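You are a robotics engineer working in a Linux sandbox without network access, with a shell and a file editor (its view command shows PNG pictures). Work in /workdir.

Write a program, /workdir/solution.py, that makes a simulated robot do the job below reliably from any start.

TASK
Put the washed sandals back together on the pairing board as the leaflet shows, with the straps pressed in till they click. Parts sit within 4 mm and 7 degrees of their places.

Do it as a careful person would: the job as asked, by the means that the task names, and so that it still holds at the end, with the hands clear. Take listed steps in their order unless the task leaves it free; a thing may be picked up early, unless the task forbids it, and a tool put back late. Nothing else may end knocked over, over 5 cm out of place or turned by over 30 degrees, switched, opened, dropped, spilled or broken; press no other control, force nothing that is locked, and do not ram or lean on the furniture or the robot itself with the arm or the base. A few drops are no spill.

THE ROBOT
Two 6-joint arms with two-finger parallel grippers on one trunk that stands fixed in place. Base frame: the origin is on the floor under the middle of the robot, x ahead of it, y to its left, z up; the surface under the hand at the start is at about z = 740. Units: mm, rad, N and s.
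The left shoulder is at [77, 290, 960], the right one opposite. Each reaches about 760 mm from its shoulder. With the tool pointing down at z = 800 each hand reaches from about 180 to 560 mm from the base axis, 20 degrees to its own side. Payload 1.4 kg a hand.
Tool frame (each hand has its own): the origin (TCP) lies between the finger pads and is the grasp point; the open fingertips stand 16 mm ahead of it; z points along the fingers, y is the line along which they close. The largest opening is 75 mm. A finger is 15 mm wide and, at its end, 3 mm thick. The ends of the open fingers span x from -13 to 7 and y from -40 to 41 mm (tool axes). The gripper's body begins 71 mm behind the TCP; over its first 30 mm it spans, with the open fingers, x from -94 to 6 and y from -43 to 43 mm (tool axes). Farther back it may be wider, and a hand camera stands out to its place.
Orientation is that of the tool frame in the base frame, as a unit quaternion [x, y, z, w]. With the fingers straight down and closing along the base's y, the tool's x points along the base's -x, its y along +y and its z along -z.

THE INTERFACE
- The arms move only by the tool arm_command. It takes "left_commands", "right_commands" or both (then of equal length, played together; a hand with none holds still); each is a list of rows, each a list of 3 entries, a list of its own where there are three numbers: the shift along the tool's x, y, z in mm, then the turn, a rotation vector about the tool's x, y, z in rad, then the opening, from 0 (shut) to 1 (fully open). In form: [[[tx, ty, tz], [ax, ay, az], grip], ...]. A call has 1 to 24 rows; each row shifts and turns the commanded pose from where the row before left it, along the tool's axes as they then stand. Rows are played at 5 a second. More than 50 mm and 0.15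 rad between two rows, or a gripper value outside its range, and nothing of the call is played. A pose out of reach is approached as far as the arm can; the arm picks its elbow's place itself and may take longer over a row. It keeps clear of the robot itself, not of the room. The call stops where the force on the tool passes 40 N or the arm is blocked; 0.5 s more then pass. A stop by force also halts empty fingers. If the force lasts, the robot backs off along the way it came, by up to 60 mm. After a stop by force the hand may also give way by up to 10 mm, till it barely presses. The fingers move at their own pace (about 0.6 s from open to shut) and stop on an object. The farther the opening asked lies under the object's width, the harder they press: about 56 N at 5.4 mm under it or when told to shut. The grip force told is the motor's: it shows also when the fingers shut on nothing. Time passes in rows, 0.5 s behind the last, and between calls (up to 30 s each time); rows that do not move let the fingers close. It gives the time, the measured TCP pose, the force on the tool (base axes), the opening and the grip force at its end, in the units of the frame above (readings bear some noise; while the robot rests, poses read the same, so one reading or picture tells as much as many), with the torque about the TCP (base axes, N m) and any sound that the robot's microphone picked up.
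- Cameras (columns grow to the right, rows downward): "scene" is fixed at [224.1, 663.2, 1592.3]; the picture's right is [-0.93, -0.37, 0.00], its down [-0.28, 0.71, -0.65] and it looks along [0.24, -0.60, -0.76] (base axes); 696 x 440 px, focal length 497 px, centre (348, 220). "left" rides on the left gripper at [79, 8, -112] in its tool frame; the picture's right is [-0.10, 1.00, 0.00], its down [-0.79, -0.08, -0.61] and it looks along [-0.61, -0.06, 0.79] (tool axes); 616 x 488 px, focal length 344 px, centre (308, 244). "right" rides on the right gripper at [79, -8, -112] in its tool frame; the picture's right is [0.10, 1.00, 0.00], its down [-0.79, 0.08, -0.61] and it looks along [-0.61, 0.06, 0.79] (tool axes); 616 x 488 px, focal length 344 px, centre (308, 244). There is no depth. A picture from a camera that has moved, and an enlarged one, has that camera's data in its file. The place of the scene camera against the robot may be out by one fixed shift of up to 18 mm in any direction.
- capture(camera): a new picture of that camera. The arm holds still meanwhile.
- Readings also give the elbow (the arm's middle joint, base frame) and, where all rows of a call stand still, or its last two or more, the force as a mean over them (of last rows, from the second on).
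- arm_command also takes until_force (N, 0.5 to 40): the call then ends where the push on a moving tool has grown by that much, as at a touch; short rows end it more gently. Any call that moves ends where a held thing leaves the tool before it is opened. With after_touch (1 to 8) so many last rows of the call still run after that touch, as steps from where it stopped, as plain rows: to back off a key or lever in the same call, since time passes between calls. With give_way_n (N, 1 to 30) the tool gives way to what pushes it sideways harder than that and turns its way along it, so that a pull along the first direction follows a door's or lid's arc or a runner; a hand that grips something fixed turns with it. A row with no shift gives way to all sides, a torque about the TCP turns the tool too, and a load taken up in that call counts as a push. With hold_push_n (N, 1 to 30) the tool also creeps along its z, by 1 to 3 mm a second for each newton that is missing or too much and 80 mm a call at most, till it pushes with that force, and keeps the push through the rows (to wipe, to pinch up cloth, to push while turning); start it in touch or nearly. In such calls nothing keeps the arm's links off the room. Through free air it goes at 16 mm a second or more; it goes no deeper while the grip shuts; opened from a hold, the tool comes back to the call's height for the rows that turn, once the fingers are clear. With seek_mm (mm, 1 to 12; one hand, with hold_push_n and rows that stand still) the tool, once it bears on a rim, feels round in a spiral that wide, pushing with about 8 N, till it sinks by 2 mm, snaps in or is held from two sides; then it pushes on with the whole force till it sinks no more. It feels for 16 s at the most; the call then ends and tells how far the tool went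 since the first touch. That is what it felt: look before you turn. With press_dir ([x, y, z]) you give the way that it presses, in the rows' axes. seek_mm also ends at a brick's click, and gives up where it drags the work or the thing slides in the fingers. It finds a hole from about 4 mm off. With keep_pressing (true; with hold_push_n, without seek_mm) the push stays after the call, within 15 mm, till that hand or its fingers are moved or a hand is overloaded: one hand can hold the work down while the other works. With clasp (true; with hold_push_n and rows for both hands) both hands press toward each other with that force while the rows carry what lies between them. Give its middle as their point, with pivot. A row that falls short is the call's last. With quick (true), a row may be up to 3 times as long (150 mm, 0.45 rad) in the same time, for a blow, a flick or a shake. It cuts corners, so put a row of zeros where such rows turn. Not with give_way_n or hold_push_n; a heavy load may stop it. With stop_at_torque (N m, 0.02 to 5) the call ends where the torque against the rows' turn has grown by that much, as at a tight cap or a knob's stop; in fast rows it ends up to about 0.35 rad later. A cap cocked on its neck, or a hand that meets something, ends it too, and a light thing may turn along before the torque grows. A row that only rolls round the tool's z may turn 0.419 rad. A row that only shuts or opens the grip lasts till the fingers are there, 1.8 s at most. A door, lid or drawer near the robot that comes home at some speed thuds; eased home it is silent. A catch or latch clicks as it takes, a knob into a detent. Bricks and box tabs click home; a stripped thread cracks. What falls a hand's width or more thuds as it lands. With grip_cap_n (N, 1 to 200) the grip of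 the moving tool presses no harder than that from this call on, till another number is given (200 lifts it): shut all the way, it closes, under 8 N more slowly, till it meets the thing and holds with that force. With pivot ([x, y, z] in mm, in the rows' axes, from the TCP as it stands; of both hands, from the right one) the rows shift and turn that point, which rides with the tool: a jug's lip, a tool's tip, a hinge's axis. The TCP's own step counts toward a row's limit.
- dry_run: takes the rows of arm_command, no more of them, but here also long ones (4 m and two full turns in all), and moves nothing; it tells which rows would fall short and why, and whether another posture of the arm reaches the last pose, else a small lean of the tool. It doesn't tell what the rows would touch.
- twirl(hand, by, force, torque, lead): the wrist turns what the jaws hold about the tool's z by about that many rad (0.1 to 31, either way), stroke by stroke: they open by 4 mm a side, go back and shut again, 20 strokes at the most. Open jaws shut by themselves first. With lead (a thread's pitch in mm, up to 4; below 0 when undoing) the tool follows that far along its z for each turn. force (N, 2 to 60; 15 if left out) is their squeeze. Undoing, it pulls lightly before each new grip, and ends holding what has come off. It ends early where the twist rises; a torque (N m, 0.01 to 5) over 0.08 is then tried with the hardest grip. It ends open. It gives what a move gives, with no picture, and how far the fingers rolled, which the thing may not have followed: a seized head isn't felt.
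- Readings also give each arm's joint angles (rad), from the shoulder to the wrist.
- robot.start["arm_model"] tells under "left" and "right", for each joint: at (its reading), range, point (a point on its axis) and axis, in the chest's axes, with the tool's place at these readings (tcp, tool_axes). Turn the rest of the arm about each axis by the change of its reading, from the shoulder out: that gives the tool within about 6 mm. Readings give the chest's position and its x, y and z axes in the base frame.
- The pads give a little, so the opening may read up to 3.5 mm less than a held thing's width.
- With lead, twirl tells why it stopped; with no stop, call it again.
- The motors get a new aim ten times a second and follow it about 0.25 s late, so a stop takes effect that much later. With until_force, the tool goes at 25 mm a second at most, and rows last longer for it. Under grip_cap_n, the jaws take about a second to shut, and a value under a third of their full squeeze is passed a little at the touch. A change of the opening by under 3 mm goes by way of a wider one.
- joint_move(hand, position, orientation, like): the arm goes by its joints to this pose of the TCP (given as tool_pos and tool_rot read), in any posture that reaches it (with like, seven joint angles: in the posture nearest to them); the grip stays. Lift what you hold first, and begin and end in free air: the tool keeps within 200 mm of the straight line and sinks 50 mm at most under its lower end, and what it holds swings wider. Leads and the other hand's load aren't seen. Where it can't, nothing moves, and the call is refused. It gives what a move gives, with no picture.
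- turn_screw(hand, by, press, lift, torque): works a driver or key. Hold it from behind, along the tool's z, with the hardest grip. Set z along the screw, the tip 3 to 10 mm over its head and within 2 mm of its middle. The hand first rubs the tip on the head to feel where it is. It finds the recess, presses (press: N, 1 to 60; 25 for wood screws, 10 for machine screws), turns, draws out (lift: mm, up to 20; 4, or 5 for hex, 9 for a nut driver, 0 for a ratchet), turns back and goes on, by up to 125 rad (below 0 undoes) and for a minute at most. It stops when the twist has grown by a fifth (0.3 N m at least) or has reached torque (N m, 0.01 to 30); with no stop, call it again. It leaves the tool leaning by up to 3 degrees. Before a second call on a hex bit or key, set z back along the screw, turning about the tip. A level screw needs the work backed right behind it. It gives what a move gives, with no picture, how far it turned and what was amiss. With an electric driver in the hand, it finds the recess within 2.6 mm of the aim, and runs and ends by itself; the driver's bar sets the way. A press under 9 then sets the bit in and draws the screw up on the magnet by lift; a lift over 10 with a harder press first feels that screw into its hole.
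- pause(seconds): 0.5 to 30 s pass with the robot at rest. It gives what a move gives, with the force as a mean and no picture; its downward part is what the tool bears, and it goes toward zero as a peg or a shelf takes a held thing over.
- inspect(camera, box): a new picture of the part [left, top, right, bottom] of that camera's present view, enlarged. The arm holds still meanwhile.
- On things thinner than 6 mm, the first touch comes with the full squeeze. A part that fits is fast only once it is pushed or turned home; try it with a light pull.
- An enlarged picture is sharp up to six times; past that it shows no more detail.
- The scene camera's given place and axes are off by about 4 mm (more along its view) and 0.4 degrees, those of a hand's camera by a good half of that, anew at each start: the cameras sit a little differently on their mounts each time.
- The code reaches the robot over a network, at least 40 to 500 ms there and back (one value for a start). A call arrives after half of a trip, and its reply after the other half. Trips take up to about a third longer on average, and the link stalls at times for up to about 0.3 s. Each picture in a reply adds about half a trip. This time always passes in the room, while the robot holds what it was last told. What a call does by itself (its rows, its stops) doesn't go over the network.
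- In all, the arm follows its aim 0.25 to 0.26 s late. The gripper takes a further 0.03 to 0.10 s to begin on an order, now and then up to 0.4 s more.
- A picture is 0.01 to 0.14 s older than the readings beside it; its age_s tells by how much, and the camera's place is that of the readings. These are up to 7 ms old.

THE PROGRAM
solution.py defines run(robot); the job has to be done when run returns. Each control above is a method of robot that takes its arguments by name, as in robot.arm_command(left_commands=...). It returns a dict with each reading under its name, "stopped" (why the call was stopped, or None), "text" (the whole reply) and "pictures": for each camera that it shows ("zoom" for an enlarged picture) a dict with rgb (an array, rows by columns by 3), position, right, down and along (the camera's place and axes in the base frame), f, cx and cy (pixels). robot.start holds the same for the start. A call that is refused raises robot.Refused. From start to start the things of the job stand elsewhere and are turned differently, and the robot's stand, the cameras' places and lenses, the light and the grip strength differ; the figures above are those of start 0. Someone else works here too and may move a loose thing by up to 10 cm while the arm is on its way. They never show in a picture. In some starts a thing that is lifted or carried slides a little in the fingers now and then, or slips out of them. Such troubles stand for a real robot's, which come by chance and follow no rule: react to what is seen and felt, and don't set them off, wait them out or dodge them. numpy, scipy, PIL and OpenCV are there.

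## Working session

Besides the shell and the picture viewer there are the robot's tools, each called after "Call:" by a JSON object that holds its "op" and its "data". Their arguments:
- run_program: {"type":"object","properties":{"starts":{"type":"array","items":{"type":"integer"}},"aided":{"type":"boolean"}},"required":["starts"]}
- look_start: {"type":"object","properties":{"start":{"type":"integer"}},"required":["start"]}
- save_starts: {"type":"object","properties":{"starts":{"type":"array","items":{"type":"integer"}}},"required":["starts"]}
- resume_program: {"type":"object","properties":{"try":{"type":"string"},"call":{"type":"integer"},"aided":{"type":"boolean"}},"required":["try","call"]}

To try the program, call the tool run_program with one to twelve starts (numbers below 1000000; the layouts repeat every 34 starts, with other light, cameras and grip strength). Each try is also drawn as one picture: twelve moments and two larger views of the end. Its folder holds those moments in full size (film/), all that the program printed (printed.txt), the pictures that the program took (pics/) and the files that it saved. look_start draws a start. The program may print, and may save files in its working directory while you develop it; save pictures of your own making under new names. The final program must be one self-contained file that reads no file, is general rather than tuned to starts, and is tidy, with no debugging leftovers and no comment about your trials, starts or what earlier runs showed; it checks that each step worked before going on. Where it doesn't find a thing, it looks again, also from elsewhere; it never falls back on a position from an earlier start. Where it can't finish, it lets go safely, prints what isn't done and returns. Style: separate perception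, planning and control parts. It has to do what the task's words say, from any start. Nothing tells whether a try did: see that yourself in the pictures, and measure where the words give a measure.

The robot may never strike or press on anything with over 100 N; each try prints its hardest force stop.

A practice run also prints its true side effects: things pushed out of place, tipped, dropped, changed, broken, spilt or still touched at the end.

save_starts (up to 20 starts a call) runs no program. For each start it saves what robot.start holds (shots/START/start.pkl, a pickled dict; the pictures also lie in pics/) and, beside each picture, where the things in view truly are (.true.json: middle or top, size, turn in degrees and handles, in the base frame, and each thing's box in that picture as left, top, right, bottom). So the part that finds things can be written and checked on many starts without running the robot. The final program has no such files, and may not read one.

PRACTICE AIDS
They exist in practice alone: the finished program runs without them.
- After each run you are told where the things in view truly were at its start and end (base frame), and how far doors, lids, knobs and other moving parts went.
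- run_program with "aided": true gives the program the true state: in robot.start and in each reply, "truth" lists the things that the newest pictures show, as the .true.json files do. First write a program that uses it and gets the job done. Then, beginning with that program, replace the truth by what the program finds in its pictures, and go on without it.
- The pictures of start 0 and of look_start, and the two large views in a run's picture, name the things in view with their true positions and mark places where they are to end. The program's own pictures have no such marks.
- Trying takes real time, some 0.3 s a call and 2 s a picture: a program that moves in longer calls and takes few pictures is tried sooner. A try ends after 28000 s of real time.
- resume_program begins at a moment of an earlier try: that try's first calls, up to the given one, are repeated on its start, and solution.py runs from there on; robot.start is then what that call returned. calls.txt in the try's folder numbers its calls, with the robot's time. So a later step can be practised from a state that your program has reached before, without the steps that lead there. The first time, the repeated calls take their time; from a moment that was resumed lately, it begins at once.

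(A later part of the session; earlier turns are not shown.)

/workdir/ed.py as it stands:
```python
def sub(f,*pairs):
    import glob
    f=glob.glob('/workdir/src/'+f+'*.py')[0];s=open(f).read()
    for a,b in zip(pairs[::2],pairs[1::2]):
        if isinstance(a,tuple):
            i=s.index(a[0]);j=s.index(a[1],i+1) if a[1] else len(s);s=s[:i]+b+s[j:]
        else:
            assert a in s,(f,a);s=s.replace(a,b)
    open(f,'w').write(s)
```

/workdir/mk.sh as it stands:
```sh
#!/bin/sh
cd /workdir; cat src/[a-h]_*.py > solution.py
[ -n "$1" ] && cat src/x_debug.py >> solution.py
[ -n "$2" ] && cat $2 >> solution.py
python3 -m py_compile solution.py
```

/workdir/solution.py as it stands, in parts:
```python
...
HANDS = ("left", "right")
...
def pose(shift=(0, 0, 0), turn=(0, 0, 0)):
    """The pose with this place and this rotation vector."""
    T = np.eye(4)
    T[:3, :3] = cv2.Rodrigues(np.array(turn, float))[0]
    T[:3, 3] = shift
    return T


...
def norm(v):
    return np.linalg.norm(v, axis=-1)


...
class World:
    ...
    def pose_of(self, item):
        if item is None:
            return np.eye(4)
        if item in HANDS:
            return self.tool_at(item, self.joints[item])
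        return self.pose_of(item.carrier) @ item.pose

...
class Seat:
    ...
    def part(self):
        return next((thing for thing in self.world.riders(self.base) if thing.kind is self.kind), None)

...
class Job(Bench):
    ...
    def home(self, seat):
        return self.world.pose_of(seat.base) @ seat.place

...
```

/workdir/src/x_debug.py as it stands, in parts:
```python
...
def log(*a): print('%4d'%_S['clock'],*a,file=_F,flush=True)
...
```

```bash
cd /workdir && cat > tmp/off2.py <<'E'
import re,glob,sys,numpy as np
A=[];B=[];C=[]
for d in sorted(sum([glob.glob('runs/%s*'%a) for a in sys.argv[1:]],[])):
    last={}
    for l in open(d+'/log.txt'):
        m=re.search(r'(sits) (\w+) \[(.*)\]',l)
        if m:
            v=last[m[2]]=np.array(m[3].split(),float)
            if m[2][0]=='S': A.append(np.hypot(*(v[:2]+0.5*last.get('B'+m[2][1],np.zeros(6))[:2])))
            elif m[2][0]=='B': B.append(np.hypot(*v[:2]))
            else: C.append(np.hypot(*v[:2]))
for X in A,B,C: print(len(X),np.round(np.sort(X)[-12:],1))
E
python3 tmp/off2.py 030 028 026 025; grep -n "\.place" src/*.py | grep -v "^src/x_" | cut -c1-150; cat src/d_world.py
```

```text
239 [2.5 2.5 2.5 2.5 2.6 2.6 2.7 2.7 2.8 2.8 2.8 3.4]
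180 [1.8 1.8 1.9 1.9 1.9 2.  2.  2.  2.2 2.3 2.3 2.3]
194 [0.8 0.8 0.9 0.9 0.9 0.9 0.9 0.9 1.  1.3 1.6 2.1]
src/h_job.py:245:        self.place, self.fitting, self.tries = pose(place), fitting, 0
src/h_job.py:257:        return self.place @ T @ inv(self.place) @ place
src/h_job.py:323:        return self.world.pose_of(seat.base) @ seat.place
src/h_job.py:502:        at_mouth = apply(inv(seat.place) @ mouth, feet)[:, 2]
# ======================================================================================
# Perception: where everything is. One Kalman filter holds the things' poses and what the
# joint readings are out by, which is partly lasting and partly changes with the posture.
# ======================================================================================

LASTING_ERROR, CHANGING_ERROR = 0.03, 0.005
FIT_ERROR = np.array([0.15, 0.15, 0.15, 0.002, 0.002, 0.002])
RESTING = np.array([1.0, 1.0, 0.0, 0.0, 0.0, 0.012])
FREE = np.array([1.0, 1.0, 1.0, 0.02, 0.02, 0.02])
# A held part lies flat on the pads: it can slide along them and swing between them.
HELD = np.array([1.0, 0.2, 1.0, 0.004, 0.02, 0.005])
BETWEEN_PADS = np.array([0.0, 0.0, 6.0])
# Counted from the middle of the board: the table's front edge, the line on which the leaflets
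# stand, and where the neighbours' leaflets and things begin.
TABLE_EDGE, LEAFLET_FOOT, OTHER_LEAFLETS, NEIGHBOURS = -220.0, 141.0, 428.0, 545.0
LEAFLET_SLOPE, LEAFLET_HEIGHT, LEAFLET_HALF_WIDTH, DRAWINGS_HALF_WIDTH = 2.0, 290.0, 214.0, 188.0
ALONG_LEAFLETS, DRAWING_HEIGHTS = np.arange(-400.0, 401, 5), (35, 50, 65, 80, 175, 188, 200)


def carried(T):
    """What a small shift and turn of a frame do to the frame that lies at T in it."""
    out = np.zeros((6, 6))
    out[:3, :3] = out[3:, 3:] = T[:3, :3].T
    out[:3, 3:] = T[:3, :3].T @ np.cross(T[:3, 3], np.eye(3))
    return out


class Thing:
    """A thing of the job. Its pose counts from its carrier: a hand, another thing or, with none, the base."""

    def __init__(self, name, kind, block):
        self.name, self.kind, self.block = name, kind, block
        self.pose, self.carrier, self.last_place, self.clicked = None, None, None, False


class World:
    def __init__(self, kinds):
        self.arm_block = {"left": slice(0, 12), "right": slice(12, 24)}
        self.things = [Thing(name, kind, slice(24 + 6 * i, 30 + 6 * i)) for i, (name, kind) in enumerate(kinds)]
        self.errors = np.zeros(24)
        spreads = np.tile(np.repeat([LASTING_ERROR, CHANGING_ERROR], 6), 2)
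        self.covariance = np.diag(np.pad(spreads, (0, 6 * len(kinds))) ** 2)
        self.mount = {hand: camera_mount(hand) for hand in HANDS}
        self.joints, self.opening = {}, {}
        self.drawings_seen, self.leaflet_looks = np.zeros((2, len(ALONG_LEAFLETS)))

    def leaflet_y(self):
        """How far to the left of the board the leaflet stands: on the stretch that shows the most drawings."""
        signs = (self.drawings_seen - 0.12 * self.leaflet_looks) / (self.leaflet_looks + 2)
        stretches = np.abs(ALONG_LEAFLETS[:, None] - ALONG_LEAFLETS) < DRAWINGS_HALF_WIDTH
        return ALONG_LEAFLETS[np.argmax(stretches @ signs - 0.002 * np.abs(ALONG_LEAFLETS))]

    def note_reading(self, hand, joints, opening):
        way = norm(joints - self.joints.get(hand, joints))
        kept = np.exp(-way / 0.8) * (1 - 0.15 * min(1.0, way / 0.01))
        rows = np.arange(24)[self.arm_block[hand]][6:]
        self.errors[rows] *= kept
        self.covariance[rows] *= kept
        self.covariance[:, rows] *= kept
        self.covariance[rows, rows] += (1 - kept ** 2) * CHANGING_ERROR ** 2
        self.joints[hand], self.opening[hand] = joints, opening

    def note_catch(self, hand, clicked):
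        """A strap was heard to click home or to pop loose: the one nearest to this hand that can have done so."""
        straps = [thing for thing in self.known() if not thing.kind.flat and thing.clicked != clicked]
        straps.sort(key=lambda strap: norm(apply(self.pose_of(strap), strap.kind.middle) - self.pose_of(hand)[:3, 3]))
        if straps:
            straps[0].clicked = clicked

    def joint_errors(self, hand):
        return self.errors[self.arm_block[hand]].reshape(2, 6).sum(0)

    def joints_for(self, hand, T):
        """The readings at which the tool truly has this pose."""
        return solve_joints(hand, T)[0] - self.joint_errors(hand)

    def tool_at(self, hand, joints):
        return tool_pose(hand, joints + self.joint_errors(hand))

    def pose_of(self, item):
        if item is None:
            return np.eye(4)
        if item in HANDS:
            return self.tool_at(item, self.joints[item])
        return self.pose_of(item.carrier) @ item.pose

    def camera(self, hand):
        return self.pose_of(hand) @ self.mount[hand]

    def known(self):
        return [thing for thing in self.things if thing.pose is not None]

    def riders(self, item):
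        return [thing for thing in self.known() if thing.carrier == item]

    def heights(self, points, without=()):
        """How high the table or the known things stand under each point."""
        from_above = inv(pose(1e5 * UP, (np.pi, 0, 0)))
        seen = apply(from_above, points)
        bodies = [(thing.kind.shape, from_above @ self.pose_of(thing)) for thing in self.known() if thing not in without]
        return np.maximum(1e5 - cast(seen / seen[:, 2:], bodies)[0], TABLE_Z)

    def forget(self, thing):
        """Count a thing as missing. A sole with parts on it would not be known again, so its place is only doubted."""
        T, riders = self.pose_of(thing), self.riders(thing)
        if riders:
            height = self.heights(apply(T, thing.kind.underside), [thing] + riders).mean()
            self.put(thing, flat_pose(*T[:2, 3], height + 3, yaw_of(T)), 6 * FREE)
        else:
            thing.pose, thing.carrier, thing.last_place = None, None, apply(T, thing.kind.middle)

    def put(self, thing, T, spread, carrier=None):
        """Begin anew with a thing at this pose of the base frame."""
        thing.pose, thing.carrier = inv(self.pose_of(carrier)) @ T, carrier
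        self.covariance[thing.block] = self.covariance[:, thing.block] = 0
        self.loosen(thing, spread)

    def loosen(self, thing, spread):
        """Allow for a shift and turn of this size: along the base's axes or, in a hand, the tool's, about the pads."""
        T = self.pose_of(thing)
        moves = carried(shifted(thing.pose, -BETWEEN_PADS) if thing.carrier in HANDS else shifted(T, -T[:3, 3]))
        self.covariance[thing.block, thing.block] += moves @ np.diag(np.square(spread)) @ moves.T

    def slopes(self, item, T):
        """How a pose that rides on a thing or a hand changes with the filter's state."""
        out = np.zeros((6, len(self.covariance)))
        while item is not None and item not in HANDS:
            out[:, item.block] = carried(inv(self.pose_of(item)) @ T)
            item = item.carrier
        if item is not None:
            moves = jacobian(item, self.joints[item] + self.joint_errors(item), T[:3, 3])
            out[:, self.arm_block[item]] = np.tile(np.kron(np.eye(2), T[:3, :3].T) @ moves, 2)
        return out

    def bodies(self, hand, without=()):
        """The known things and both grippers, as this hand's camera has them."""
        to_camera = inv(self.camera(hand))
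        items = [(thing.kind.shape, thing) for thing in self.known() if thing not in without]
        items += [(gripper_shape(self.opening[h]), h) for h in HANDS]
        return [(shape, to_camera @ self.pose_of(item)) for shape, item in items]

    def fit(self, hand, picture, thing):
        """Lay a thing's shape onto a picture, searching as far as its place is in doubt."""
        T = self.pose_of(thing)
        guess = inv(self.camera(hand)) @ T
        slopes = self.slopes(thing, T) - self.slopes(hand, T)
        doubt = slopes @ self.covariance @ slopes.T + np.diag(FIT_ERROR ** 2)
        spreads = np.sqrt(np.diag(doubt))
        wide = 3 * (spreads[:3].max() + 40 * spreads[3:].max()) * picture.f / norm(guess[:3, 3])
        reaches = [reach for reach in (60, 30, 14) if reach < 2 * wide] + [7, 4, 4]
        fit = Fit(picture, thing.kind.shape, guess, doubt, self.bodies(hand, [thing]), reaches)
        fit.guess, fit.slopes, fit.doubt = guess, slopes, doubt
        return fit

    def learn(self, fit):
        pull = fit.sharpness @ offset_of(inv(fit.guess) @ fit.pose) + fit.pull
        gain = self.covariance @ fit.slopes.T @ np.linalg.inv(np.eye(6) + fit.sharpness @ fit.doubt)
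        step = gain @ pull
        self.covariance -= gain @ fit.sharpness @ fit.slopes @ self.covariance
        self.covariance = (self.covariance + self.covariance.T) / 2
        self.errors += step[:24]
        for thing in self.known():
            thing.pose = thing.pose @ pose(*step[thing.block].reshape(2, 3))

    def observe(self, hand, picture, thing, least_share=0.62):
        """Learn from a picture where a thing is. False if it is not about where it should be."""
        fit = self.fit(hand, picture, thing)
        moved = offset_of(inv(fit.guess) @ fit.pose)
        good = fit.count >= 16 and fit.share > (0.45 if np.all(np.abs(moved) < 1.5 * FREE) else least_share)
        if good:
            self.learn(fit)
        return good

    def track(self, hand, picture, thing, spreads):
        """Observe a thing that may have moved, allowing for one spread after another."""
        for spread in spreads:
            self.loosen(thing, spread)
            if self.observe(hand, picture, thing):
                return True
        return False

    def find_mount(self, hand, picture):
        """Find how the camera sits on its hand, from the fingers in its picture."""
        to_tool = carried(inv(camera_mount(hand)))
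        doubt = to_tool @ np.diag([1.8, 1.8, 3.2, 0.003, 0.003, 0.003]) ** 2 @ to_tool.T
        fit = Fit(picture, gripper_shape(self.opening[hand]), inv(camera_mount(hand)), doubt, [], (20, 8, 4))
        if fit.share > 0.4:
            self.mount[hand] = inv(fit.pose)
```

```bash
cd /workdir && cp -r src tmp/src_v6 && cat > tmp/e1.py <<'E'
from ed import sub
sub('h_', '''    def home(self, seat):
        return self.world.pose_of(seat.base) @ seat.place
''', '''    def home(self, seat):
        """Where a seat's part belongs. A sole goes halves with its footbed on the play between the two."""
        T = self.world.pose_of(seat.base) @ seat.place
        bed_seat = self.bed_seats[seat.side]
        if seat.base is self.board and bed_seat.part is not None:
            T = T @ pose(np.clip(bed_seat.part.pose[:3, 3] * (-0.5, -0.5, 0), -1, 1))
        return T
''',
'''        self.seats, self.sole_seats = sum(self.steps, []), dict(zip(HANDS, self.steps[0]))
''','''        self.seats = sum(self.steps, [])
        self.sole_seats, self.bed_seats = (dict(zip(HANDS, step)) for step in self.steps[:2])
''',
'norm(error[:2]) < 4 and abs(error[5]) < 0.1 and','norm(error[:2]) < MOST_SHIFT and abs(error[5]) < MOST_TURN and',
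'''MOST_TRIES = 12
''','''MOST_TRIES = 12
# How far a part may be seen off its place: the task's limits, less a margin for the cameras' error.
MOST_SHIFT, MOST_TURN = 3.1, 0.1
''')
E
PYTHONPATH=. python3 tmp/e1.py && ./mk.sh && python3 -m pyflakes solution.py; awk 'length>125' solution.py | wc -l; wc -l solution.py; tail -3 solution.py; grep -n "open(\|pickle\|import " solution.py
```

```text
0
2054 solution.py

def run(robot):
    Job(robot).run()
7:import re
8:from collections import namedtuple
10:import cv2
11:import numpy as np
12:from scipy import ndimage
13:from scipy.optimize import linprog
14:from scipy.spatial.transform import Rotation
python3.13: No module named pyflakes
```

Call:
{"op": "run_program", "data": {"starts": [200,201,202,203,204,205,206,207,208,209,210,211]}}

```text
start 200: the program ran to its end; ended at 758 s after 410 calls; force stops 0; side effects: none; picture: runs/032_start200/film.png
truly, at the start (base frame, mm): left sandal sole middle [437.0, 316.0, 748.0], turned 10.0 degrees; left cork footbed middle [497.0, -305.0, 747.0], turned 87.0 degrees; right sandal sole middle [425.0, -126.0, 748.0], turned -13.0 degrees; right cork footbed middle [691.0, 407.0, 747.0], turned -179.0 degrees; yellow toe strap middle [364.0, 450.0, 764.0], turned -120.0 degrees; red instep strap middle [499.0, 563.0, 772.0], turned 153.0 degrees; yellow toe strap middle [345.0, 49.0, 764.0], turned 10.0 degrees; red instep strap middle [586.0, -146.0, 772.0], turned -14.0 degrees; steel sieve middle [395.0, -535.0, 748.0], turned -90.0 degrees; red drain bung middle [492.0, -535.0, 760.0], turned -90.0 degrees; wooden draining board middle [540.0, -535.0, 748.0], turned -90.0 degrees; blue roller brush middle [573.0, -535.0, 771.0], turned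 -90.0 degrees; red scrap tray middle [490.0, 750.0, 752.0], turned -90.0 degrees; leaflet middle [718.0, -540.0, 883.0], turned -90.0 degrees
truly, at the end (base frame, mm): left sandal sole middle [508.0, 157.0, 760.0], turned 0.0 degrees; left cork footbed middle [508.0, 157.0, 769.0], turned 0.0 degrees; right sandal sole middle [508.0, 42.0, 760.0], turned 0.0 degrees; right cork footbed middle [508.0, 42.0, 769.0], turned 0.0 degrees; yellow toe strap middle [549.0, 156.0, 782.0], turned -1.0 degrees; red instep strap middle [490.0, 157.0, 790.0], turned -1.0 degrees; yellow toe strap middle [549.0, 42.0, 782.0], turned 0.0 degrees; red instep strap middle [490.0, 42.0, 790.0], turned 0.0 degrees; steel sieve middle [395.0, -535.0, 748.0], turned -90.0 degrees; red drain bung middle [492.0, -535.0, 760.0], turned -90.0 degrees; wooden draining board middle [540.0, -535.0, 748.0], turned -90.0 degrees; blue roller brush middle [573.0, -535.0, 771.0], turned -90.0 degrees; red scrap tray middle [490.0, 750.0, 752.0], turned -90.0 degrees
right footbed: it does not go into the sole
Both sandals are together.

start 201: the program ran to its end; ended at 619 s after 335 calls; force stops 0; side effects: none; picture: runs/032_start201/film.png
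truly, at the start (base frame, mm): left sandal sole middle [470.0, 177.0, 748.0], turned 1.0 degrees; left cork footbed middle [433.0, -439.0, 747.0], turned -147.0 degrees; right sandal sole middle [450.0, -235.0, 748.0], turned -28.0 degrees; right cork footbed middle [422.0, 368.0, 747.0], turned 46.0 degrees; yellow toe strap middle [335.0, 121.0, 764.0], turned -10.0 degrees; red instep strap middle [620.0, 289.0, 772.0], turned -168.0 degrees; yellow toe strap middle [445.0, 90.0, 765.0], turned 92.0 degrees; red instep strap middle [669.0, -389.0, 772.0], turned -117.0 degrees; red scrap tray middle [490.0, 600.0, 752.0], turned -90.0 degrees; steel sieve middle [395.0, -685.0, 748.0], turned -90.0 degrees; red drain bung middle [492.0, -685.0, 760.0], turned -90.0 degrees; wooden draining board middle [540.0, -685.0, 748.0], turned -90.0 degrees; leaflet middle [719.0, 600.0, 883.0], turned -90.0 degrees; blue roller brush middle [573.0, -685.0, 771.0], turned -90.0 degrees
truly, at the end (base frame, mm): left sandal sole middle [509.0, 8.0, 760.0], turned 2.0 degrees; left cork footbed middle [510.0, 8.0, 769.0], turned 2.0 degrees; right sandal sole middle [510.0, -108.0, 760.0], turned 0.0 degrees; right cork footbed middle [511.0, -107.0, 769.0], turned 0.0 degrees; yellow toe strap middle [550.0, 9.0, 782.0], turned 2.0 degrees; red instep strap middle [491.0, 7.0, 790.0], turned -178.0 degrees; yellow toe strap middle [551.0, -108.0, 782.0], turned 180.0 degrees; red instep strap middle [492.0, -108.0, 790.0], turned -1.0 degrees; steel sieve middle [395.0, -685.0, 748.0], turned -90.0 degrees; red scrap tray middle [490.0, 600.0, 752.0], turned -90.0 degrees; red drain bung middle [492.0, -685.0, 760.0], turned -90.0 degrees; wooden draining board middle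 [540.0, -685.0, 748.0], turned -90.0 degrees; blue roller brush middle [573.0, -685.0, 771.0], turned -90.0 degrees
Both sandals are together.

start 202: the program ran to its end; ended at 580 s after 279 calls; force stops 0; side effects: none; picture: runs/032_start202/film.png
truly, at the start (base frame, mm): left sandal sole middle [528.0, 184.0, 748.0], turned 3.0 degrees; left cork footbed middle [456.0, -424.0, 747.0], turned -36.0 degrees; right sandal sole middle [519.0, -268.0, 748.0], turned -4.0 degrees; right cork footbed middle [442.0, 363.0, 747.0], turned 42.0 degrees; yellow toe strap middle [341.0, -26.0, 764.0], turned 74.0 degrees; red instep strap middle [724.0, 258.0, 772.0], turned 177.0 degrees; yellow toe strap middle [340.0, 93.0, 764.0], turned -21.0 degrees; red instep strap middle [682.0, -345.0, 772.0], turned 95.0 degrees; leaflet middle [720.0, -67.0, 883.0], turned -89.0 degrees
truly, at the end (base frame, mm): left sandal sole middle [509.0, 8.0, 760.0], turned 0.0 degrees; left cork footbed middle [508.0, 7.0, 769.0], turned 0.0 degrees; right sandal sole middle [509.0, -108.0, 760.0], turned 0.0 degrees; right cork footbed middle [509.0, -107.0, 769.0], turned -1.0 degrees; yellow toe strap middle [550.0, -108.0, 782.0], turned 180.0 degrees; red instep strap middle [491.0, 8.0, 790.0], turned 180.0 degrees; yellow toe strap middle [550.0, 8.0, 782.0], turned 0.0 degrees; red instep strap middle [491.0, -108.0, 790.0], turned 180.0 degrees; steel sieve middle [395.0, -685.0, 748.0], turned -90.0 degrees; red scrap tray middle [490.0, 600.0, 752.0], turned -90.0 degrees; red drain bung middle [492.0, -685.0, 760.0], turned -90.0 degrees; wooden draining board middle [540.0, -685.0, 748.0], turned -90.0 degrees; blue roller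 brush middle [573.0, -685.0, 771.0], turned -90.0 degrees
left sole: the left arm did not get there: stopped in row 10 (left hand): the held thing left the tool; the commanded pose is now the measured one
Both sandals are together.

start 203: the program ran to its end; ended at 529 s after 283 calls; force stops 0; side effects: none; picture: runs/032_start203/film.png
truly, at the start (base frame, mm): left sandal sole middle [364.0, 276.0, 748.0], turned -7.0 degrees; left cork footbed middle [408.0, -392.0, 747.0], turned 9.0 degrees; right sandal sole middle [438.0, -182.0, 748.0], turned 14.0 degrees; right cork footbed middle [376.0, 461.0, 747.0], turned 31.0 degrees; yellow toe strap middle [325.0, 130.0, 764.0], turned 178.0 degrees; red instep strap middle [627.0, 369.0, 772.0], turned -167.0 degrees; yellow toe strap middle [276.0, 8.0, 764.0], turned 3.0 degrees; red instep strap middle [673.0, -210.0, 772.0], turned -170.0 degrees; leaflet middle [672.0, 99.0, 883.0], turned -91.0 degrees
truly, at the end (base frame, mm): left sandal sole middle [460.0, 107.0, 760.0], turned 0.0 degrees; left cork footbed middle [460.0, 106.0, 769.0], turned 0.0 degrees; right sandal sole middle [459.0, -8.0, 760.0], turned 0.0 degrees; right cork footbed middle [461.0, -8.0, 769.0], turned 0.0 degrees; yellow toe strap middle [501.0, 107.0, 782.0], turned 180.0 degrees; red instep strap middle [442.0, 107.0, 790.0], turned 180.0 degrees; yellow toe strap middle [500.0, -8.0, 782.0], turned 0.0 degrees; red instep strap middle [441.0, -8.0, 790.0], turned 0.0 degrees; steel sieve middle [345.0, -585.0, 748.0], turned -90.0 degrees; red drain bung middle [442.0, -585.0, 760.0], turned -90.0 degrees; wooden draining board middle [490.0, -585.0, 748.0], turned -90.0 degrees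; blue roller brush middle [523.0, -585.0, 771.0], turned -90.0 degrees; red scrap tray middle [440.0, 700.0, 752.0], turned -90.0 degrees; leaflet middle [668.0, -590.0, 883.0], turned -90.0 degrees
right sole: it is not where it was seen before
Both sandals are together.

start 204: the program ran to its end; ended at 637 s after 310 calls; force stops 0; side effects: none; picture: runs/032_start204/film.png
truly, at the start (base frame, mm): left sandal sole middle [432.0, 232.0, 748.0], turned 174.0 degrees; left cork footbed middle [493.0, -397.0, 747.0], turned -46.0 degrees; right sandal sole middle [542.0, -225.0, 748.0], turned 178.0 degrees; right cork footbed middle [485.0, 338.0, 747.0], turned 0.0 degrees; yellow toe strap middle [374.0, 106.0, 764.0], turned 4.0 degrees; red instep strap middle [535.0, 434.0, 772.0], turned -102.0 degrees; yellow toe strap middle [396.0, -42.0, 764.0], turned -131.0 degrees; red instep strap middle [641.0, -433.0, 772.0], turned 150.0 degrees
truly, at the end (base frame, mm): left sandal sole middle [558.0, 60.0, 760.0], turned 0.0 degrees; left cork footbed middle [558.0, 59.0, 769.0], turned 0.0 degrees; right sandal sole middle [559.0, -59.0, 760.0], turned 0.0 degrees; right cork footbed middle [559.0, -58.0, 769.0], turned 0.0 degrees; yellow toe strap middle [599.0, 60.0, 782.0], turned 0.0 degrees; red instep strap middle [540.0, 60.0, 790.0], turned -179.0 degrees; yellow toe strap middle [600.0, -59.0, 782.0], turned 1.0 degrees; red instep strap middle [541.0, -59.0, 790.0], turned -180.0 degrees; steel sieve middle [445.0, -635.0, 748.0], turned -90.0 degrees; red drain bung middle [542.0, -635.0, 760.0], turned -90.0 degrees; red scrap tray middle [540.0, 650.0, 752.0], turned -90.0 degrees; wooden draining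 board middle [590.0, -635.0, 748.0], turned -90.0 degrees; blue roller brush middle [623.0, -635.0, 771.0], turned -90.0 degrees
right sole: it is not between the fingers
Both sandals are together.

start 205: the program ran to its end; ended at 613 s after 319 calls; force stops 0; side effects: none; picture: runs/032_start205/film.png
truly, at the start (base frame, mm): left sandal sole middle [563.0, 183.0, 748.0], turned -1.0 degrees; left cork footbed middle [543.0, -475.0, 747.0], turned 169.0 degrees; right sandal sole middle [517.0, -303.0, 748.0], turned 5.0 degrees; right cork footbed middle [532.0, 395.0, 747.0], turned 6.0 degrees; yellow toe strap middle [395.0, -30.0, 764.0], turned -34.0 degrees; red instep strap middle [716.0, 299.0, 772.0], turned -105.0 degrees; yellow toe strap middle [408.0, -182.0, 764.0], turned 174.0 degrees; red instep strap middle [677.0, -351.0, 772.0], turned -91.0 degrees
truly, at the end (base frame, mm): left sandal sole middle [558.0, 7.0, 760.0], turned 0.0 degrees; left cork footbed middle [559.0, 6.0, 769.0], turned 0.0 degrees; right sandal sole middle [559.0, -108.0, 760.0], turned 0.0 degrees; right cork footbed middle [558.0, -108.0, 769.0], turned 0.0 degrees; yellow toe strap middle [599.0, 7.0, 782.0], turned 0.0 degrees; red instep strap middle [540.0, 7.0, 790.0], turned -180.0 degrees; yellow toe strap middle [600.0, -108.0, 782.0], turned -179.0 degrees; red instep strap middle [541.0, -108.0, 790.0], turned 0.0 degrees; steel sieve middle [445.0, -685.0, 748.0], turned -90.0 degrees; red scrap tray middle [540.0, 600.0, 752.0], turned -90.0 degrees; red drain bung middle [542.0, -685.0, 760.0], turned -90.0 degrees
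left instep strap: it is not where it was seen before
Both sandals are together.

start 206: the program ran to its end; ended at 456 s after 244 calls; force stops 0; side effects: none; picture: runs/032_start206/film.png
truly, at the start (base frame, mm): left sandal sole middle [476.0, 320.0, 748.0], turned -18.0 degrees; left cork footbed middle [401.0, -244.0, 747.0], turned 0.0 degrees; right sandal sole middle [418.0, -105.0, 748.0], turned -13.0 degrees; right cork footbed middle [326.0, 554.0, 747.0], turned 80.0 degrees; yellow toe strap middle [317.0, 126.0, 765.0], turned -161.0 degrees; red instep strap middle [471.0, 490.0, 772.0], turned -172.0 degrees; yellow toe strap middle [261.0, -14.0, 764.0], turned 179.0 degrees; red instep strap middle [351.0, -346.0, 772.0], turned -148.0 degrees; leaflet middle [675.0, 50.0, 883.0], turned -90.0 degrees
truly, at the end (base frame, mm): left sandal sole middle [458.0, 158.0, 760.0], turned 0.0 degrees; left cork footbed middle [457.0, 157.0, 769.0], turned 0.0 degrees; right sandal sole middle [459.0, 42.0, 760.0], turned 0.0 degrees; right cork footbed middle [459.0, 42.0, 769.0], turned 0.0 degrees; yellow toe strap middle [499.0, 158.0, 782.0], turned -1.0 degrees; red instep strap middle [440.0, 158.0, 790.0], turned 0.0 degrees; yellow toe strap middle [500.0, 41.0, 782.0], turned 180.0 degrees; red instep strap middle [441.0, 42.0, 790.0], turned 0.0 degrees; steel sieve middle [345.0, -535.0, 748.0], turned -90.0 degrees; red drain bung middle [442.0, -535.0, 760.0], turned -90.0 degrees; wooden draining board middle [490.0, -535.0, 748.0], turned -90.0 degrees; blue roller brush middle [523.0, -535.0, 771.0], turned -90.0 degrees; red scrap tray middle [440.0, 750.0, 752.0], turned -90.0 degrees; leaflet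 middle [668.0, -540.0, 883.0], turned -90.0 degrees
right sole: it is not where it was seen before
Both sandals are together.

start 207: the program ran to its end; ended at 651 s after 329 calls; force stops 0; side effects: none; picture: runs/032_start207/film.png
truly, at the start (base frame, mm): left sandal sole middle [406.0, 145.0, 748.0], turned 38.0 degrees; left cork footbed middle [422.0, -482.0, 747.0], turned 128.0 degrees; right sandal sole middle [456.0, -246.0, 748.0], turned -2.0 degrees; right cork footbed middle [393.0, 367.0, 747.0], turned 20.0 degrees; yellow toe strap middle [299.0, -198.0, 764.0], turned -1.0 degrees; red instep strap middle [675.0, 230.0, 772.0], turned -138.0 degrees; yellow toe strap middle [298.0, -48.0, 764.0], turned -123.0 degrees; red instep strap middle [620.0, -382.0, 772.0], turned -38.0 degrees; red scrap tray middle [440.0, 600.0, 752.0], turned -90.0 degrees; leaflet middle [667.0, -56.0, 883.0], turned -91.0 degrees; leaflet middle [669.0, 600.0, 883.0], turned -90.0 degrees
truly, at the end (base frame, mm): left sandal sole middle [458.0, 7.0, 760.0], turned 0.0 degrees; left cork footbed middle [459.0, 8.0, 769.0], turned 0.0 degrees; right sandal sole middle [460.0, -109.0, 760.0], turned 0.0 degrees; right cork footbed middle [460.0, -108.0, 769.0], turned 0.0 degrees; yellow toe strap middle [501.0, -109.0, 782.0], turned 0.0 degrees; red instep strap middle [440.0, 7.0, 790.0], turned -180.0 degrees; yellow toe strap middle [499.0, 7.0, 782.0], turned 0.0 degrees; red instep strap middle [442.0, -109.0, 790.0], turned -1.0 degrees; red scrap tray middle [440.0, 600.0, 752.0], turned -90.0 degrees; steel sieve middle [345.0, -685.0, 748.0], turned -90.0 degrees; red drain bung middle [442.0, -685.0, 760.0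], turned -90.0 degrees; wooden draining board middle [490.0, -685.0, 748.0], turned -90.0 degrees; blue roller brush middle [523.0, -685.0, 771.0], turned -90.0 degrees; leaflet middle [669.0, 600.0, 883.0], turned -90.0 degrees
right sole: it is not where it was seen before
left instep strap: it is not where it was seen before
Both sandals are together.

start 208: the program ran to its end; ended at 620 s after 285 calls; force stops 0; side effects: none; picture: runs/032_start208/film.png
truly, at the start (base frame, mm): left sandal sole middle [538.0, 122.0, 748.0], turned -9.0 degrees; left cork footbed middle [483.0, -542.0, 747.0], turned 13.0 degrees; right sandal sole middle [519.0, -342.0, 748.0], turned -22.0 degrees; right cork footbed middle [496.0, 263.0, 747.0], turned -15.0 degrees; yellow toe strap middle [384.0, -95.0, 764.0], turned 29.0 degrees; red instep strap middle [396.0, 134.0, 772.0], turned 167.0 degrees; yellow toe strap middle [362.0, -254.0, 764.0], turned -12.0 degrees; red instep strap middle [677.0, -470.0, 772.0], turned -163.0 degrees; red scrap tray middle [540.0, 550.0, 752.0], turned -90.0 degrees; leaflet middle [770.0, -108.0, 883.0], turned -91.0 degrees
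truly, at the end (base frame, mm): left sandal sole middle [559.0, -41.0, 760.0], turned 0.0 degrees; left cork footbed middle [558.0, -41.0, 769.0], turned 0.0 degrees; right sandal sole middle [558.0, -159.0, 760.0], turned 0.0 degrees; right cork footbed middle [557.0, -159.0, 769.0], turned 0.0 degrees; yellow toe strap middle [600.0, -41.0, 782.0], turned 0.0 degrees; red instep strap middle [541.0, -41.0, 790.0], turned 180.0 degrees; yellow toe strap middle [599.0, -159.0, 782.0], turned 0.0 degrees; red instep strap middle [540.0, -159.0, 790.0], turned -180.0 degrees; red scrap tray middle [540.0, 550.0, 752.0], turned -90.0 degrees; steel sieve middle [445.0, -735.0, 748.0], turned -90.0 degrees; red drain bung middle [542.0, -735.0, 760.0], turned -90.0 degrees
left toe strap: it is not where it was seen before
Both sandals are together.

start 209: the program ran to its end; ended at 686 s after 371 calls; force stops 0; side effects: none; picture: runs/032_start209/film.png
truly, at the start (base frame, mm): left sandal sole middle [531.0, 239.0, 748.0], turned -6.0 degrees; left cork footbed middle [541.0, -352.0, 747.0], turned 165.0 degrees; right sandal sole middle [560.0, -209.0, 748.0], turned 6.0 degrees; right cork footbed middle [570.0, 452.0, 747.0], turned -130.0 degrees; yellow toe strap middle [418.0, 97.0, 764.0], turned -1.0 degrees; red instep strap middle [754.0, 377.0, 772.0], turned 142.0 degrees; yellow toe strap middle [415.0, -12.0, 765.0], turned -22.0 degrees; red instep strap middle [766.0, -285.0, 772.0], turned 129.0 degrees; steel sieve middle [445.0, -635.0, 748.0], turned -90.0 degrees; red drain bung middle [542.0, -635.0, 760.0], turned -90.0 degrees; red scrap tray middle [540.0, 650.0, 752.0], turned -90.0 degrees
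truly, at the end (base frame, mm): left sandal sole middle [557.0, 58.0, 760.0], turned 0.0 degrees; left cork footbed middle [558.0, 57.0, 769.0], turned 0.0 degrees; right sandal sole middle [558.0, -59.0, 760.0], turned 0.0 degrees; right cork footbed middle [559.0, -58.0, 769.0], turned 0.0 degrees; yellow toe strap middle [598.0, 58.0, 782.0], turned 0.0 degrees; red instep strap middle [539.0, 58.0, 790.0], turned 0.0 degrees; yellow toe strap middle [599.0, -59.0, 782.0], turned 0.0 degrees; red instep strap middle [540.0, -59.0, 790.0], turned 179.0 degrees; steel sieve middle [445.0, -635.0, 748.0], turned -90.0 degrees; red drain bung middle [542.0, -635.0, 760.0], turned -90.0 degrees; red scrap tray middle [540.0, 650.0, 752.0], turned -90.0 degrees; wooden draining board middle [590.0, -635.0, 748.0], turned -90.0 degrees; blue roller brush middle [623.0, -635.0, 771.0], turned -90.0 degrees
left sole: it is not between the fingers
Both sandals are together.

start 210: the program ran to its end; ended at 542 s after 279 calls; force stops 0; side effects: none; picture: runs/032_start210/film.png
truly, at the start (base frame, mm): left sandal sole middle [449.0, 226.0, 748.0], turned -16.0 degrees; left cork footbed middle [451.0, -341.0, 747.0], turned 167.0 degrees; right sandal sole middle [401.0, -201.0, 748.0], turned -168.0 degrees; right cork footbed middle [367.0, 426.0, 747.0], turned 88.0 degrees; yellow toe strap middle [285.0, 121.0, 764.0], turned 162.0 degrees; red instep strap middle [503.0, 405.0, 772.0], turned -121.0 degrees; yellow toe strap middle [293.0, -14.0, 764.0], turned 167.0 degrees; red instep strap middle [667.0, -353.0, 772.0], turned 172.0 degrees; leaflet middle [669.0, -5.0, 883.0], turned -89.0 degrees
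truly, at the end (base frame, mm): left sandal sole middle [459.0, 58.0, 760.0], turned 0.0 degrees; left cork footbed middle [459.0, 57.0, 769.0], turned 0.0 degrees; right sandal sole middle [459.0, -58.0, 760.0], turned -1.0 degrees; right cork footbed middle [460.0, -57.0, 769.0], turned -1.0 degrees; yellow toe strap middle [500.0, 58.0, 782.0], turned 180.0 degrees; red instep strap middle [441.0, 58.0, 790.0], turned -180.0 degrees; yellow toe strap middle [500.0, -58.0, 782.0], turned 179.0 degrees; red instep strap middle [441.0, -57.0, 790.0], turned 179.0 degrees; steel sieve middle [345.0, -635.0, 748.0], turned -90.0 degrees; red drain bung middle [442.0, -635.0, 760.0], turned -90.0 degrees; red scrap tray middle [440.0, 650.0, 752.0], turned -90.0 degrees; wooden draining board middle [490.0, -635.0, 748.0], turned -90.0 degrees; blue roller brush middle [523.0, -635.0, 771.0], turned -90.0 degrees
Both sandals are together.

start 211: the program ran to its end; ended at 664 s after 305 calls; force stops 0; side effects: none; picture: runs/032_start211/film.png
truly, at the start (base frame, mm): left sandal sole middle [486.0, 164.0, 748.0], turned -3.0 degrees; left cork footbed middle [506.0, -457.0, 747.0], turned -145.0 degrees; right sandal sole middle [570.0, -248.0, 748.0], turned 27.0 degrees; right cork footbed middle [453.0, 387.0, 747.0], turned -129.0 degrees; yellow toe strap middle [440.0, 70.0, 754.0], turned 140.0 degrees; red instep strap middle [622.0, 324.0, 772.0], turned 131.0 degrees; yellow toe strap middle [390.0, -161.0, 764.0], turned 38.0 degrees; red instep strap middle [715.0, -370.0, 772.0], turned 99.0 degrees; red scrap tray middle [540.0, 600.0, 752.0], turned -90.0 degrees
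truly, at the end (base frame, mm): left sandal sole middle [559.0, 9.0, 760.0], turned 0.0 degrees; left cork footbed middle [560.0, 9.0, 769.0], turned 0.0 degrees; right sandal sole middle [560.0, -107.0, 760.0], turned 0.0 degrees; right cork footbed middle [561.0, -108.0, 769.0], turned 0.0 degrees; yellow toe strap middle [600.0, 9.0, 782.0], turned 0.0 degrees; red instep strap middle [541.0, 9.0, 790.0], turned 0.0 degrees; yellow toe strap middle [601.0, -107.0, 782.0], turned -1.0 degrees; red instep strap middle [542.0, -107.0, 790.0], turned 179.0 degrees; steel sieve middle [445.0, -685.0, 748.0], turned -90.0 degrees; red scrap tray middle [540.0, 600.0, 752.0], turned -90.0 degrees; red drain bung middle [542.0, -685.0, 760.0], turned -90.0 degrees
Both sandals are together.
```

View /workdir/runs/032_start200/film.png

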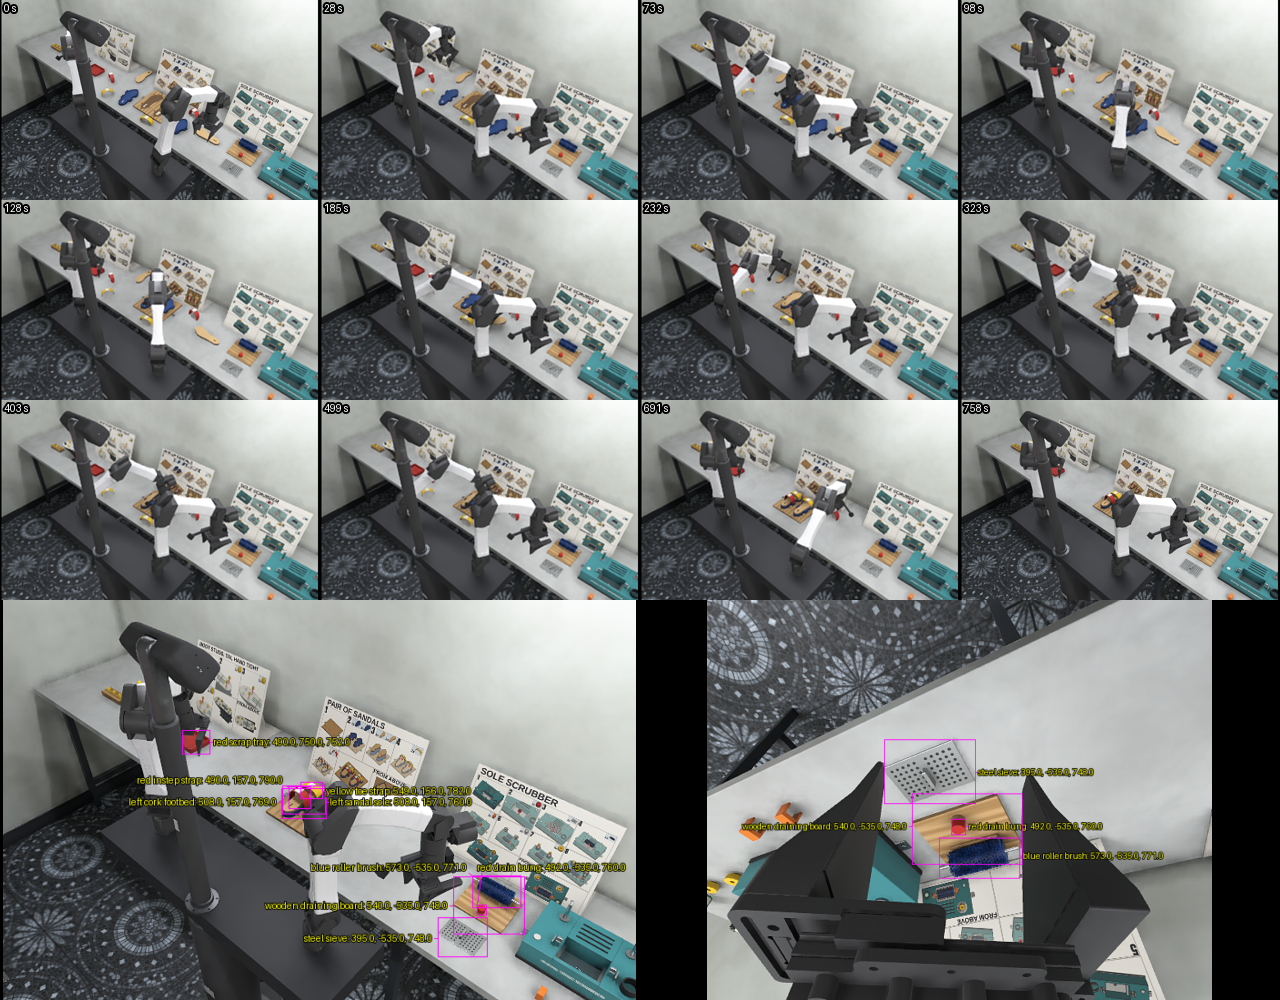

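```bash
cd /workdir; cp solution.py tmp/final_v2.py; head -5 runs/032_start200/calls.txt | cut -c1-250; for d in runs/032*; do echo $d snap $(grep -c snap $d/calls.txt) pop $(grep -c pop $d/calls.txt) thud $(grep -c thud $d/calls.txt) stopped $(grep -c -i "stopped" $d/calls.txt); done
```

```text
1 0.9 s joint_move
2 1.8 s joint_move
3 5.3 s arm_command
4 11.1 s arm_command
5 12.8 s arm_command
runs/032_start200 snap 0 pop 0 thud 0 stopped 0
runs/032_start201 snap 0 pop 0 thud 0 stopped 0
runs/032_start202 snap 0 pop 0 thud 0 stopped 0
runs/032_start203 snap 0 pop 0 thud 0 stopped 0
runs/032_start204 snap 0 pop 0 thud 0 stopped 0
runs/032_start205 snap 0 pop 0 thud 0 stopped 0
runs/032_start206 snap 0 pop 0 thud 0 stopped 0
runs/032_start207 snap 0 pop 0 thud 0 stopped 0
runs/032_start208 snap 0 pop 0 thud 0 stopped 0
runs/032_start209 snap 0 pop 0 thud 0 stopped 0
runs/032_start210 snap 0 pop 0 thud 0 stopped 0
runs/032_start211 snap 0 pop 0 thud 0 stopped 0
```

```bash
cd /workdir && cat > tmp/ends.py <<'E'
import glob,sys
from PIL import Image,ImageDraw
ds=sorted(glob.glob('runs/%s*'%sys.argv[1]));W,H=400,317
out=Image.new('RGB',(W*4,H*((len(ds)+3)//4)))
for i,d in enumerate(ds):
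    f=[p for p in sorted(glob.glob(d+'/pics/*')) if p.endswith(('png','jpg')) and 'zoom' in p][-1]
    im=Image.open(f).convert('RGB').resize((W,H));ImageDraw.Draw(im).text((3,3),d[5:],fill=(255,0,255));out.paste(im,(i%4*W,i//4*H))
out.save('tmp/a.png')
E
python3 tmp/ends.py 032; ls runs/032_start200/pics | grep -v json | wc -l; ls runs/032_start200/pics | grep -v json | sed -n 1,12p | tr '\n' ' '; awk '$2>290 && $2<480' runs/032_start200/calls.txt | awk '{printf "%s:%d%s ",$1,$2,substr($4,1,1)}'
```

```text
163
000_left.png 000_right.png 000_scene.png 008_left.png 011_left.png 014_left.png 016_left.png 022_right.png 026_left.png 029_left.png 032_left.png 035_left.png 138:290a 139:290i 140:294a 141:294i 142:298a 143:299i 144:301a 145:301i 146:303a 147:303i 148:305a 149:306a 150:306i 151:308a 152:312a 153:312i 154:316a 155:316i 156:320a 157:320i 158:323a 159:323i 160:325a 161:325i 162:327a 163:328a 164:328i 165:330a 166:334a 167:334i 168:338a 169:338i 170:343a 171:343i 172:345a 173:345i 174:347a 175:347i 176:349a 177:351a 178:351i 179:353a 180:356a 181:357i 182:361a 183:361i 184:364a 185:364i 186:366a 187:366i 188:368a 189:369a 190:370i 191:371a 192:375a 193:375i 194:379a 195:379i 196:382a 197:382i 198:384a 199:384i 200:386a 201:388a 202:388i 203:390a 204:393a 205:393i 206:397a 207:398i 208:400a 209:400i 210:402a 211:402i 212:404a 213:406a 214:406i 215:407a 216:411a 217:411i 218:415a 219:416i 220:420a 221:420i 222:423a 223:423i 224:425a 225:425i 226:427a 227:428a 228:429i 229:430a 230:434a 231:434i 232:437a 233:437i 234:439a 235:439i 236:441a 237:443a 238:443i 239:444a 240:449a 241:452a 242:453a 243:454a 244:456a 245:458a 246:458c 247:462a 248:463c 249:463i 250:463i 251:469a 252:469c 253:473a 254:473c 255:476a 256:477c 257:478a 
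```

View /workdir/tmp/a.png

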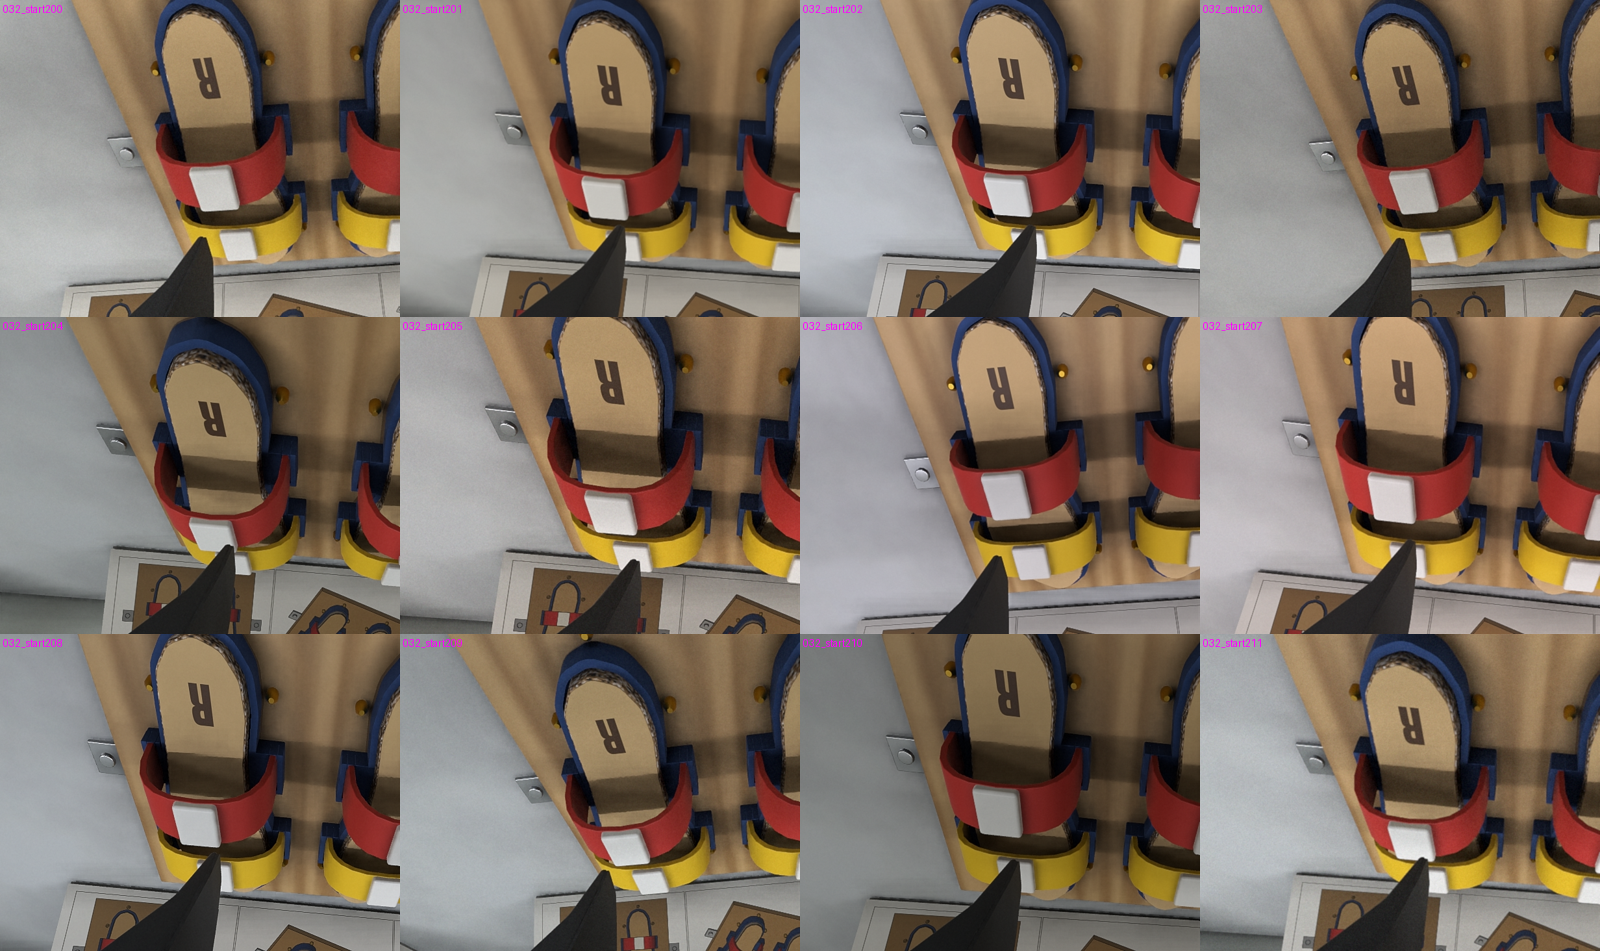

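```bash
cd /workdir && python3 - <<'E'
import glob
from PIL import Image,ImageDraw
W,H=520,412
ns=[145,147,150,164,238,250]
out=Image.new('RGB',(W*3,H*2))
for i,n in enumerate(ns):
    f=glob.glob('runs/032_start200/pics/%03d_*.png'%n)[0]
    im=Image.open(f).convert('RGB').resize((W,H));ImageDraw.Draw(im).text((3,3),str(n),fill=(255,0,255));out.paste(im,(i%3*W,i//3*H))
out.save('tmp/a.png')
E
```

```text
Traceback (most recent call last):
  File "<stdin>", line 7, in <module>
IndexError: list index out of range
```

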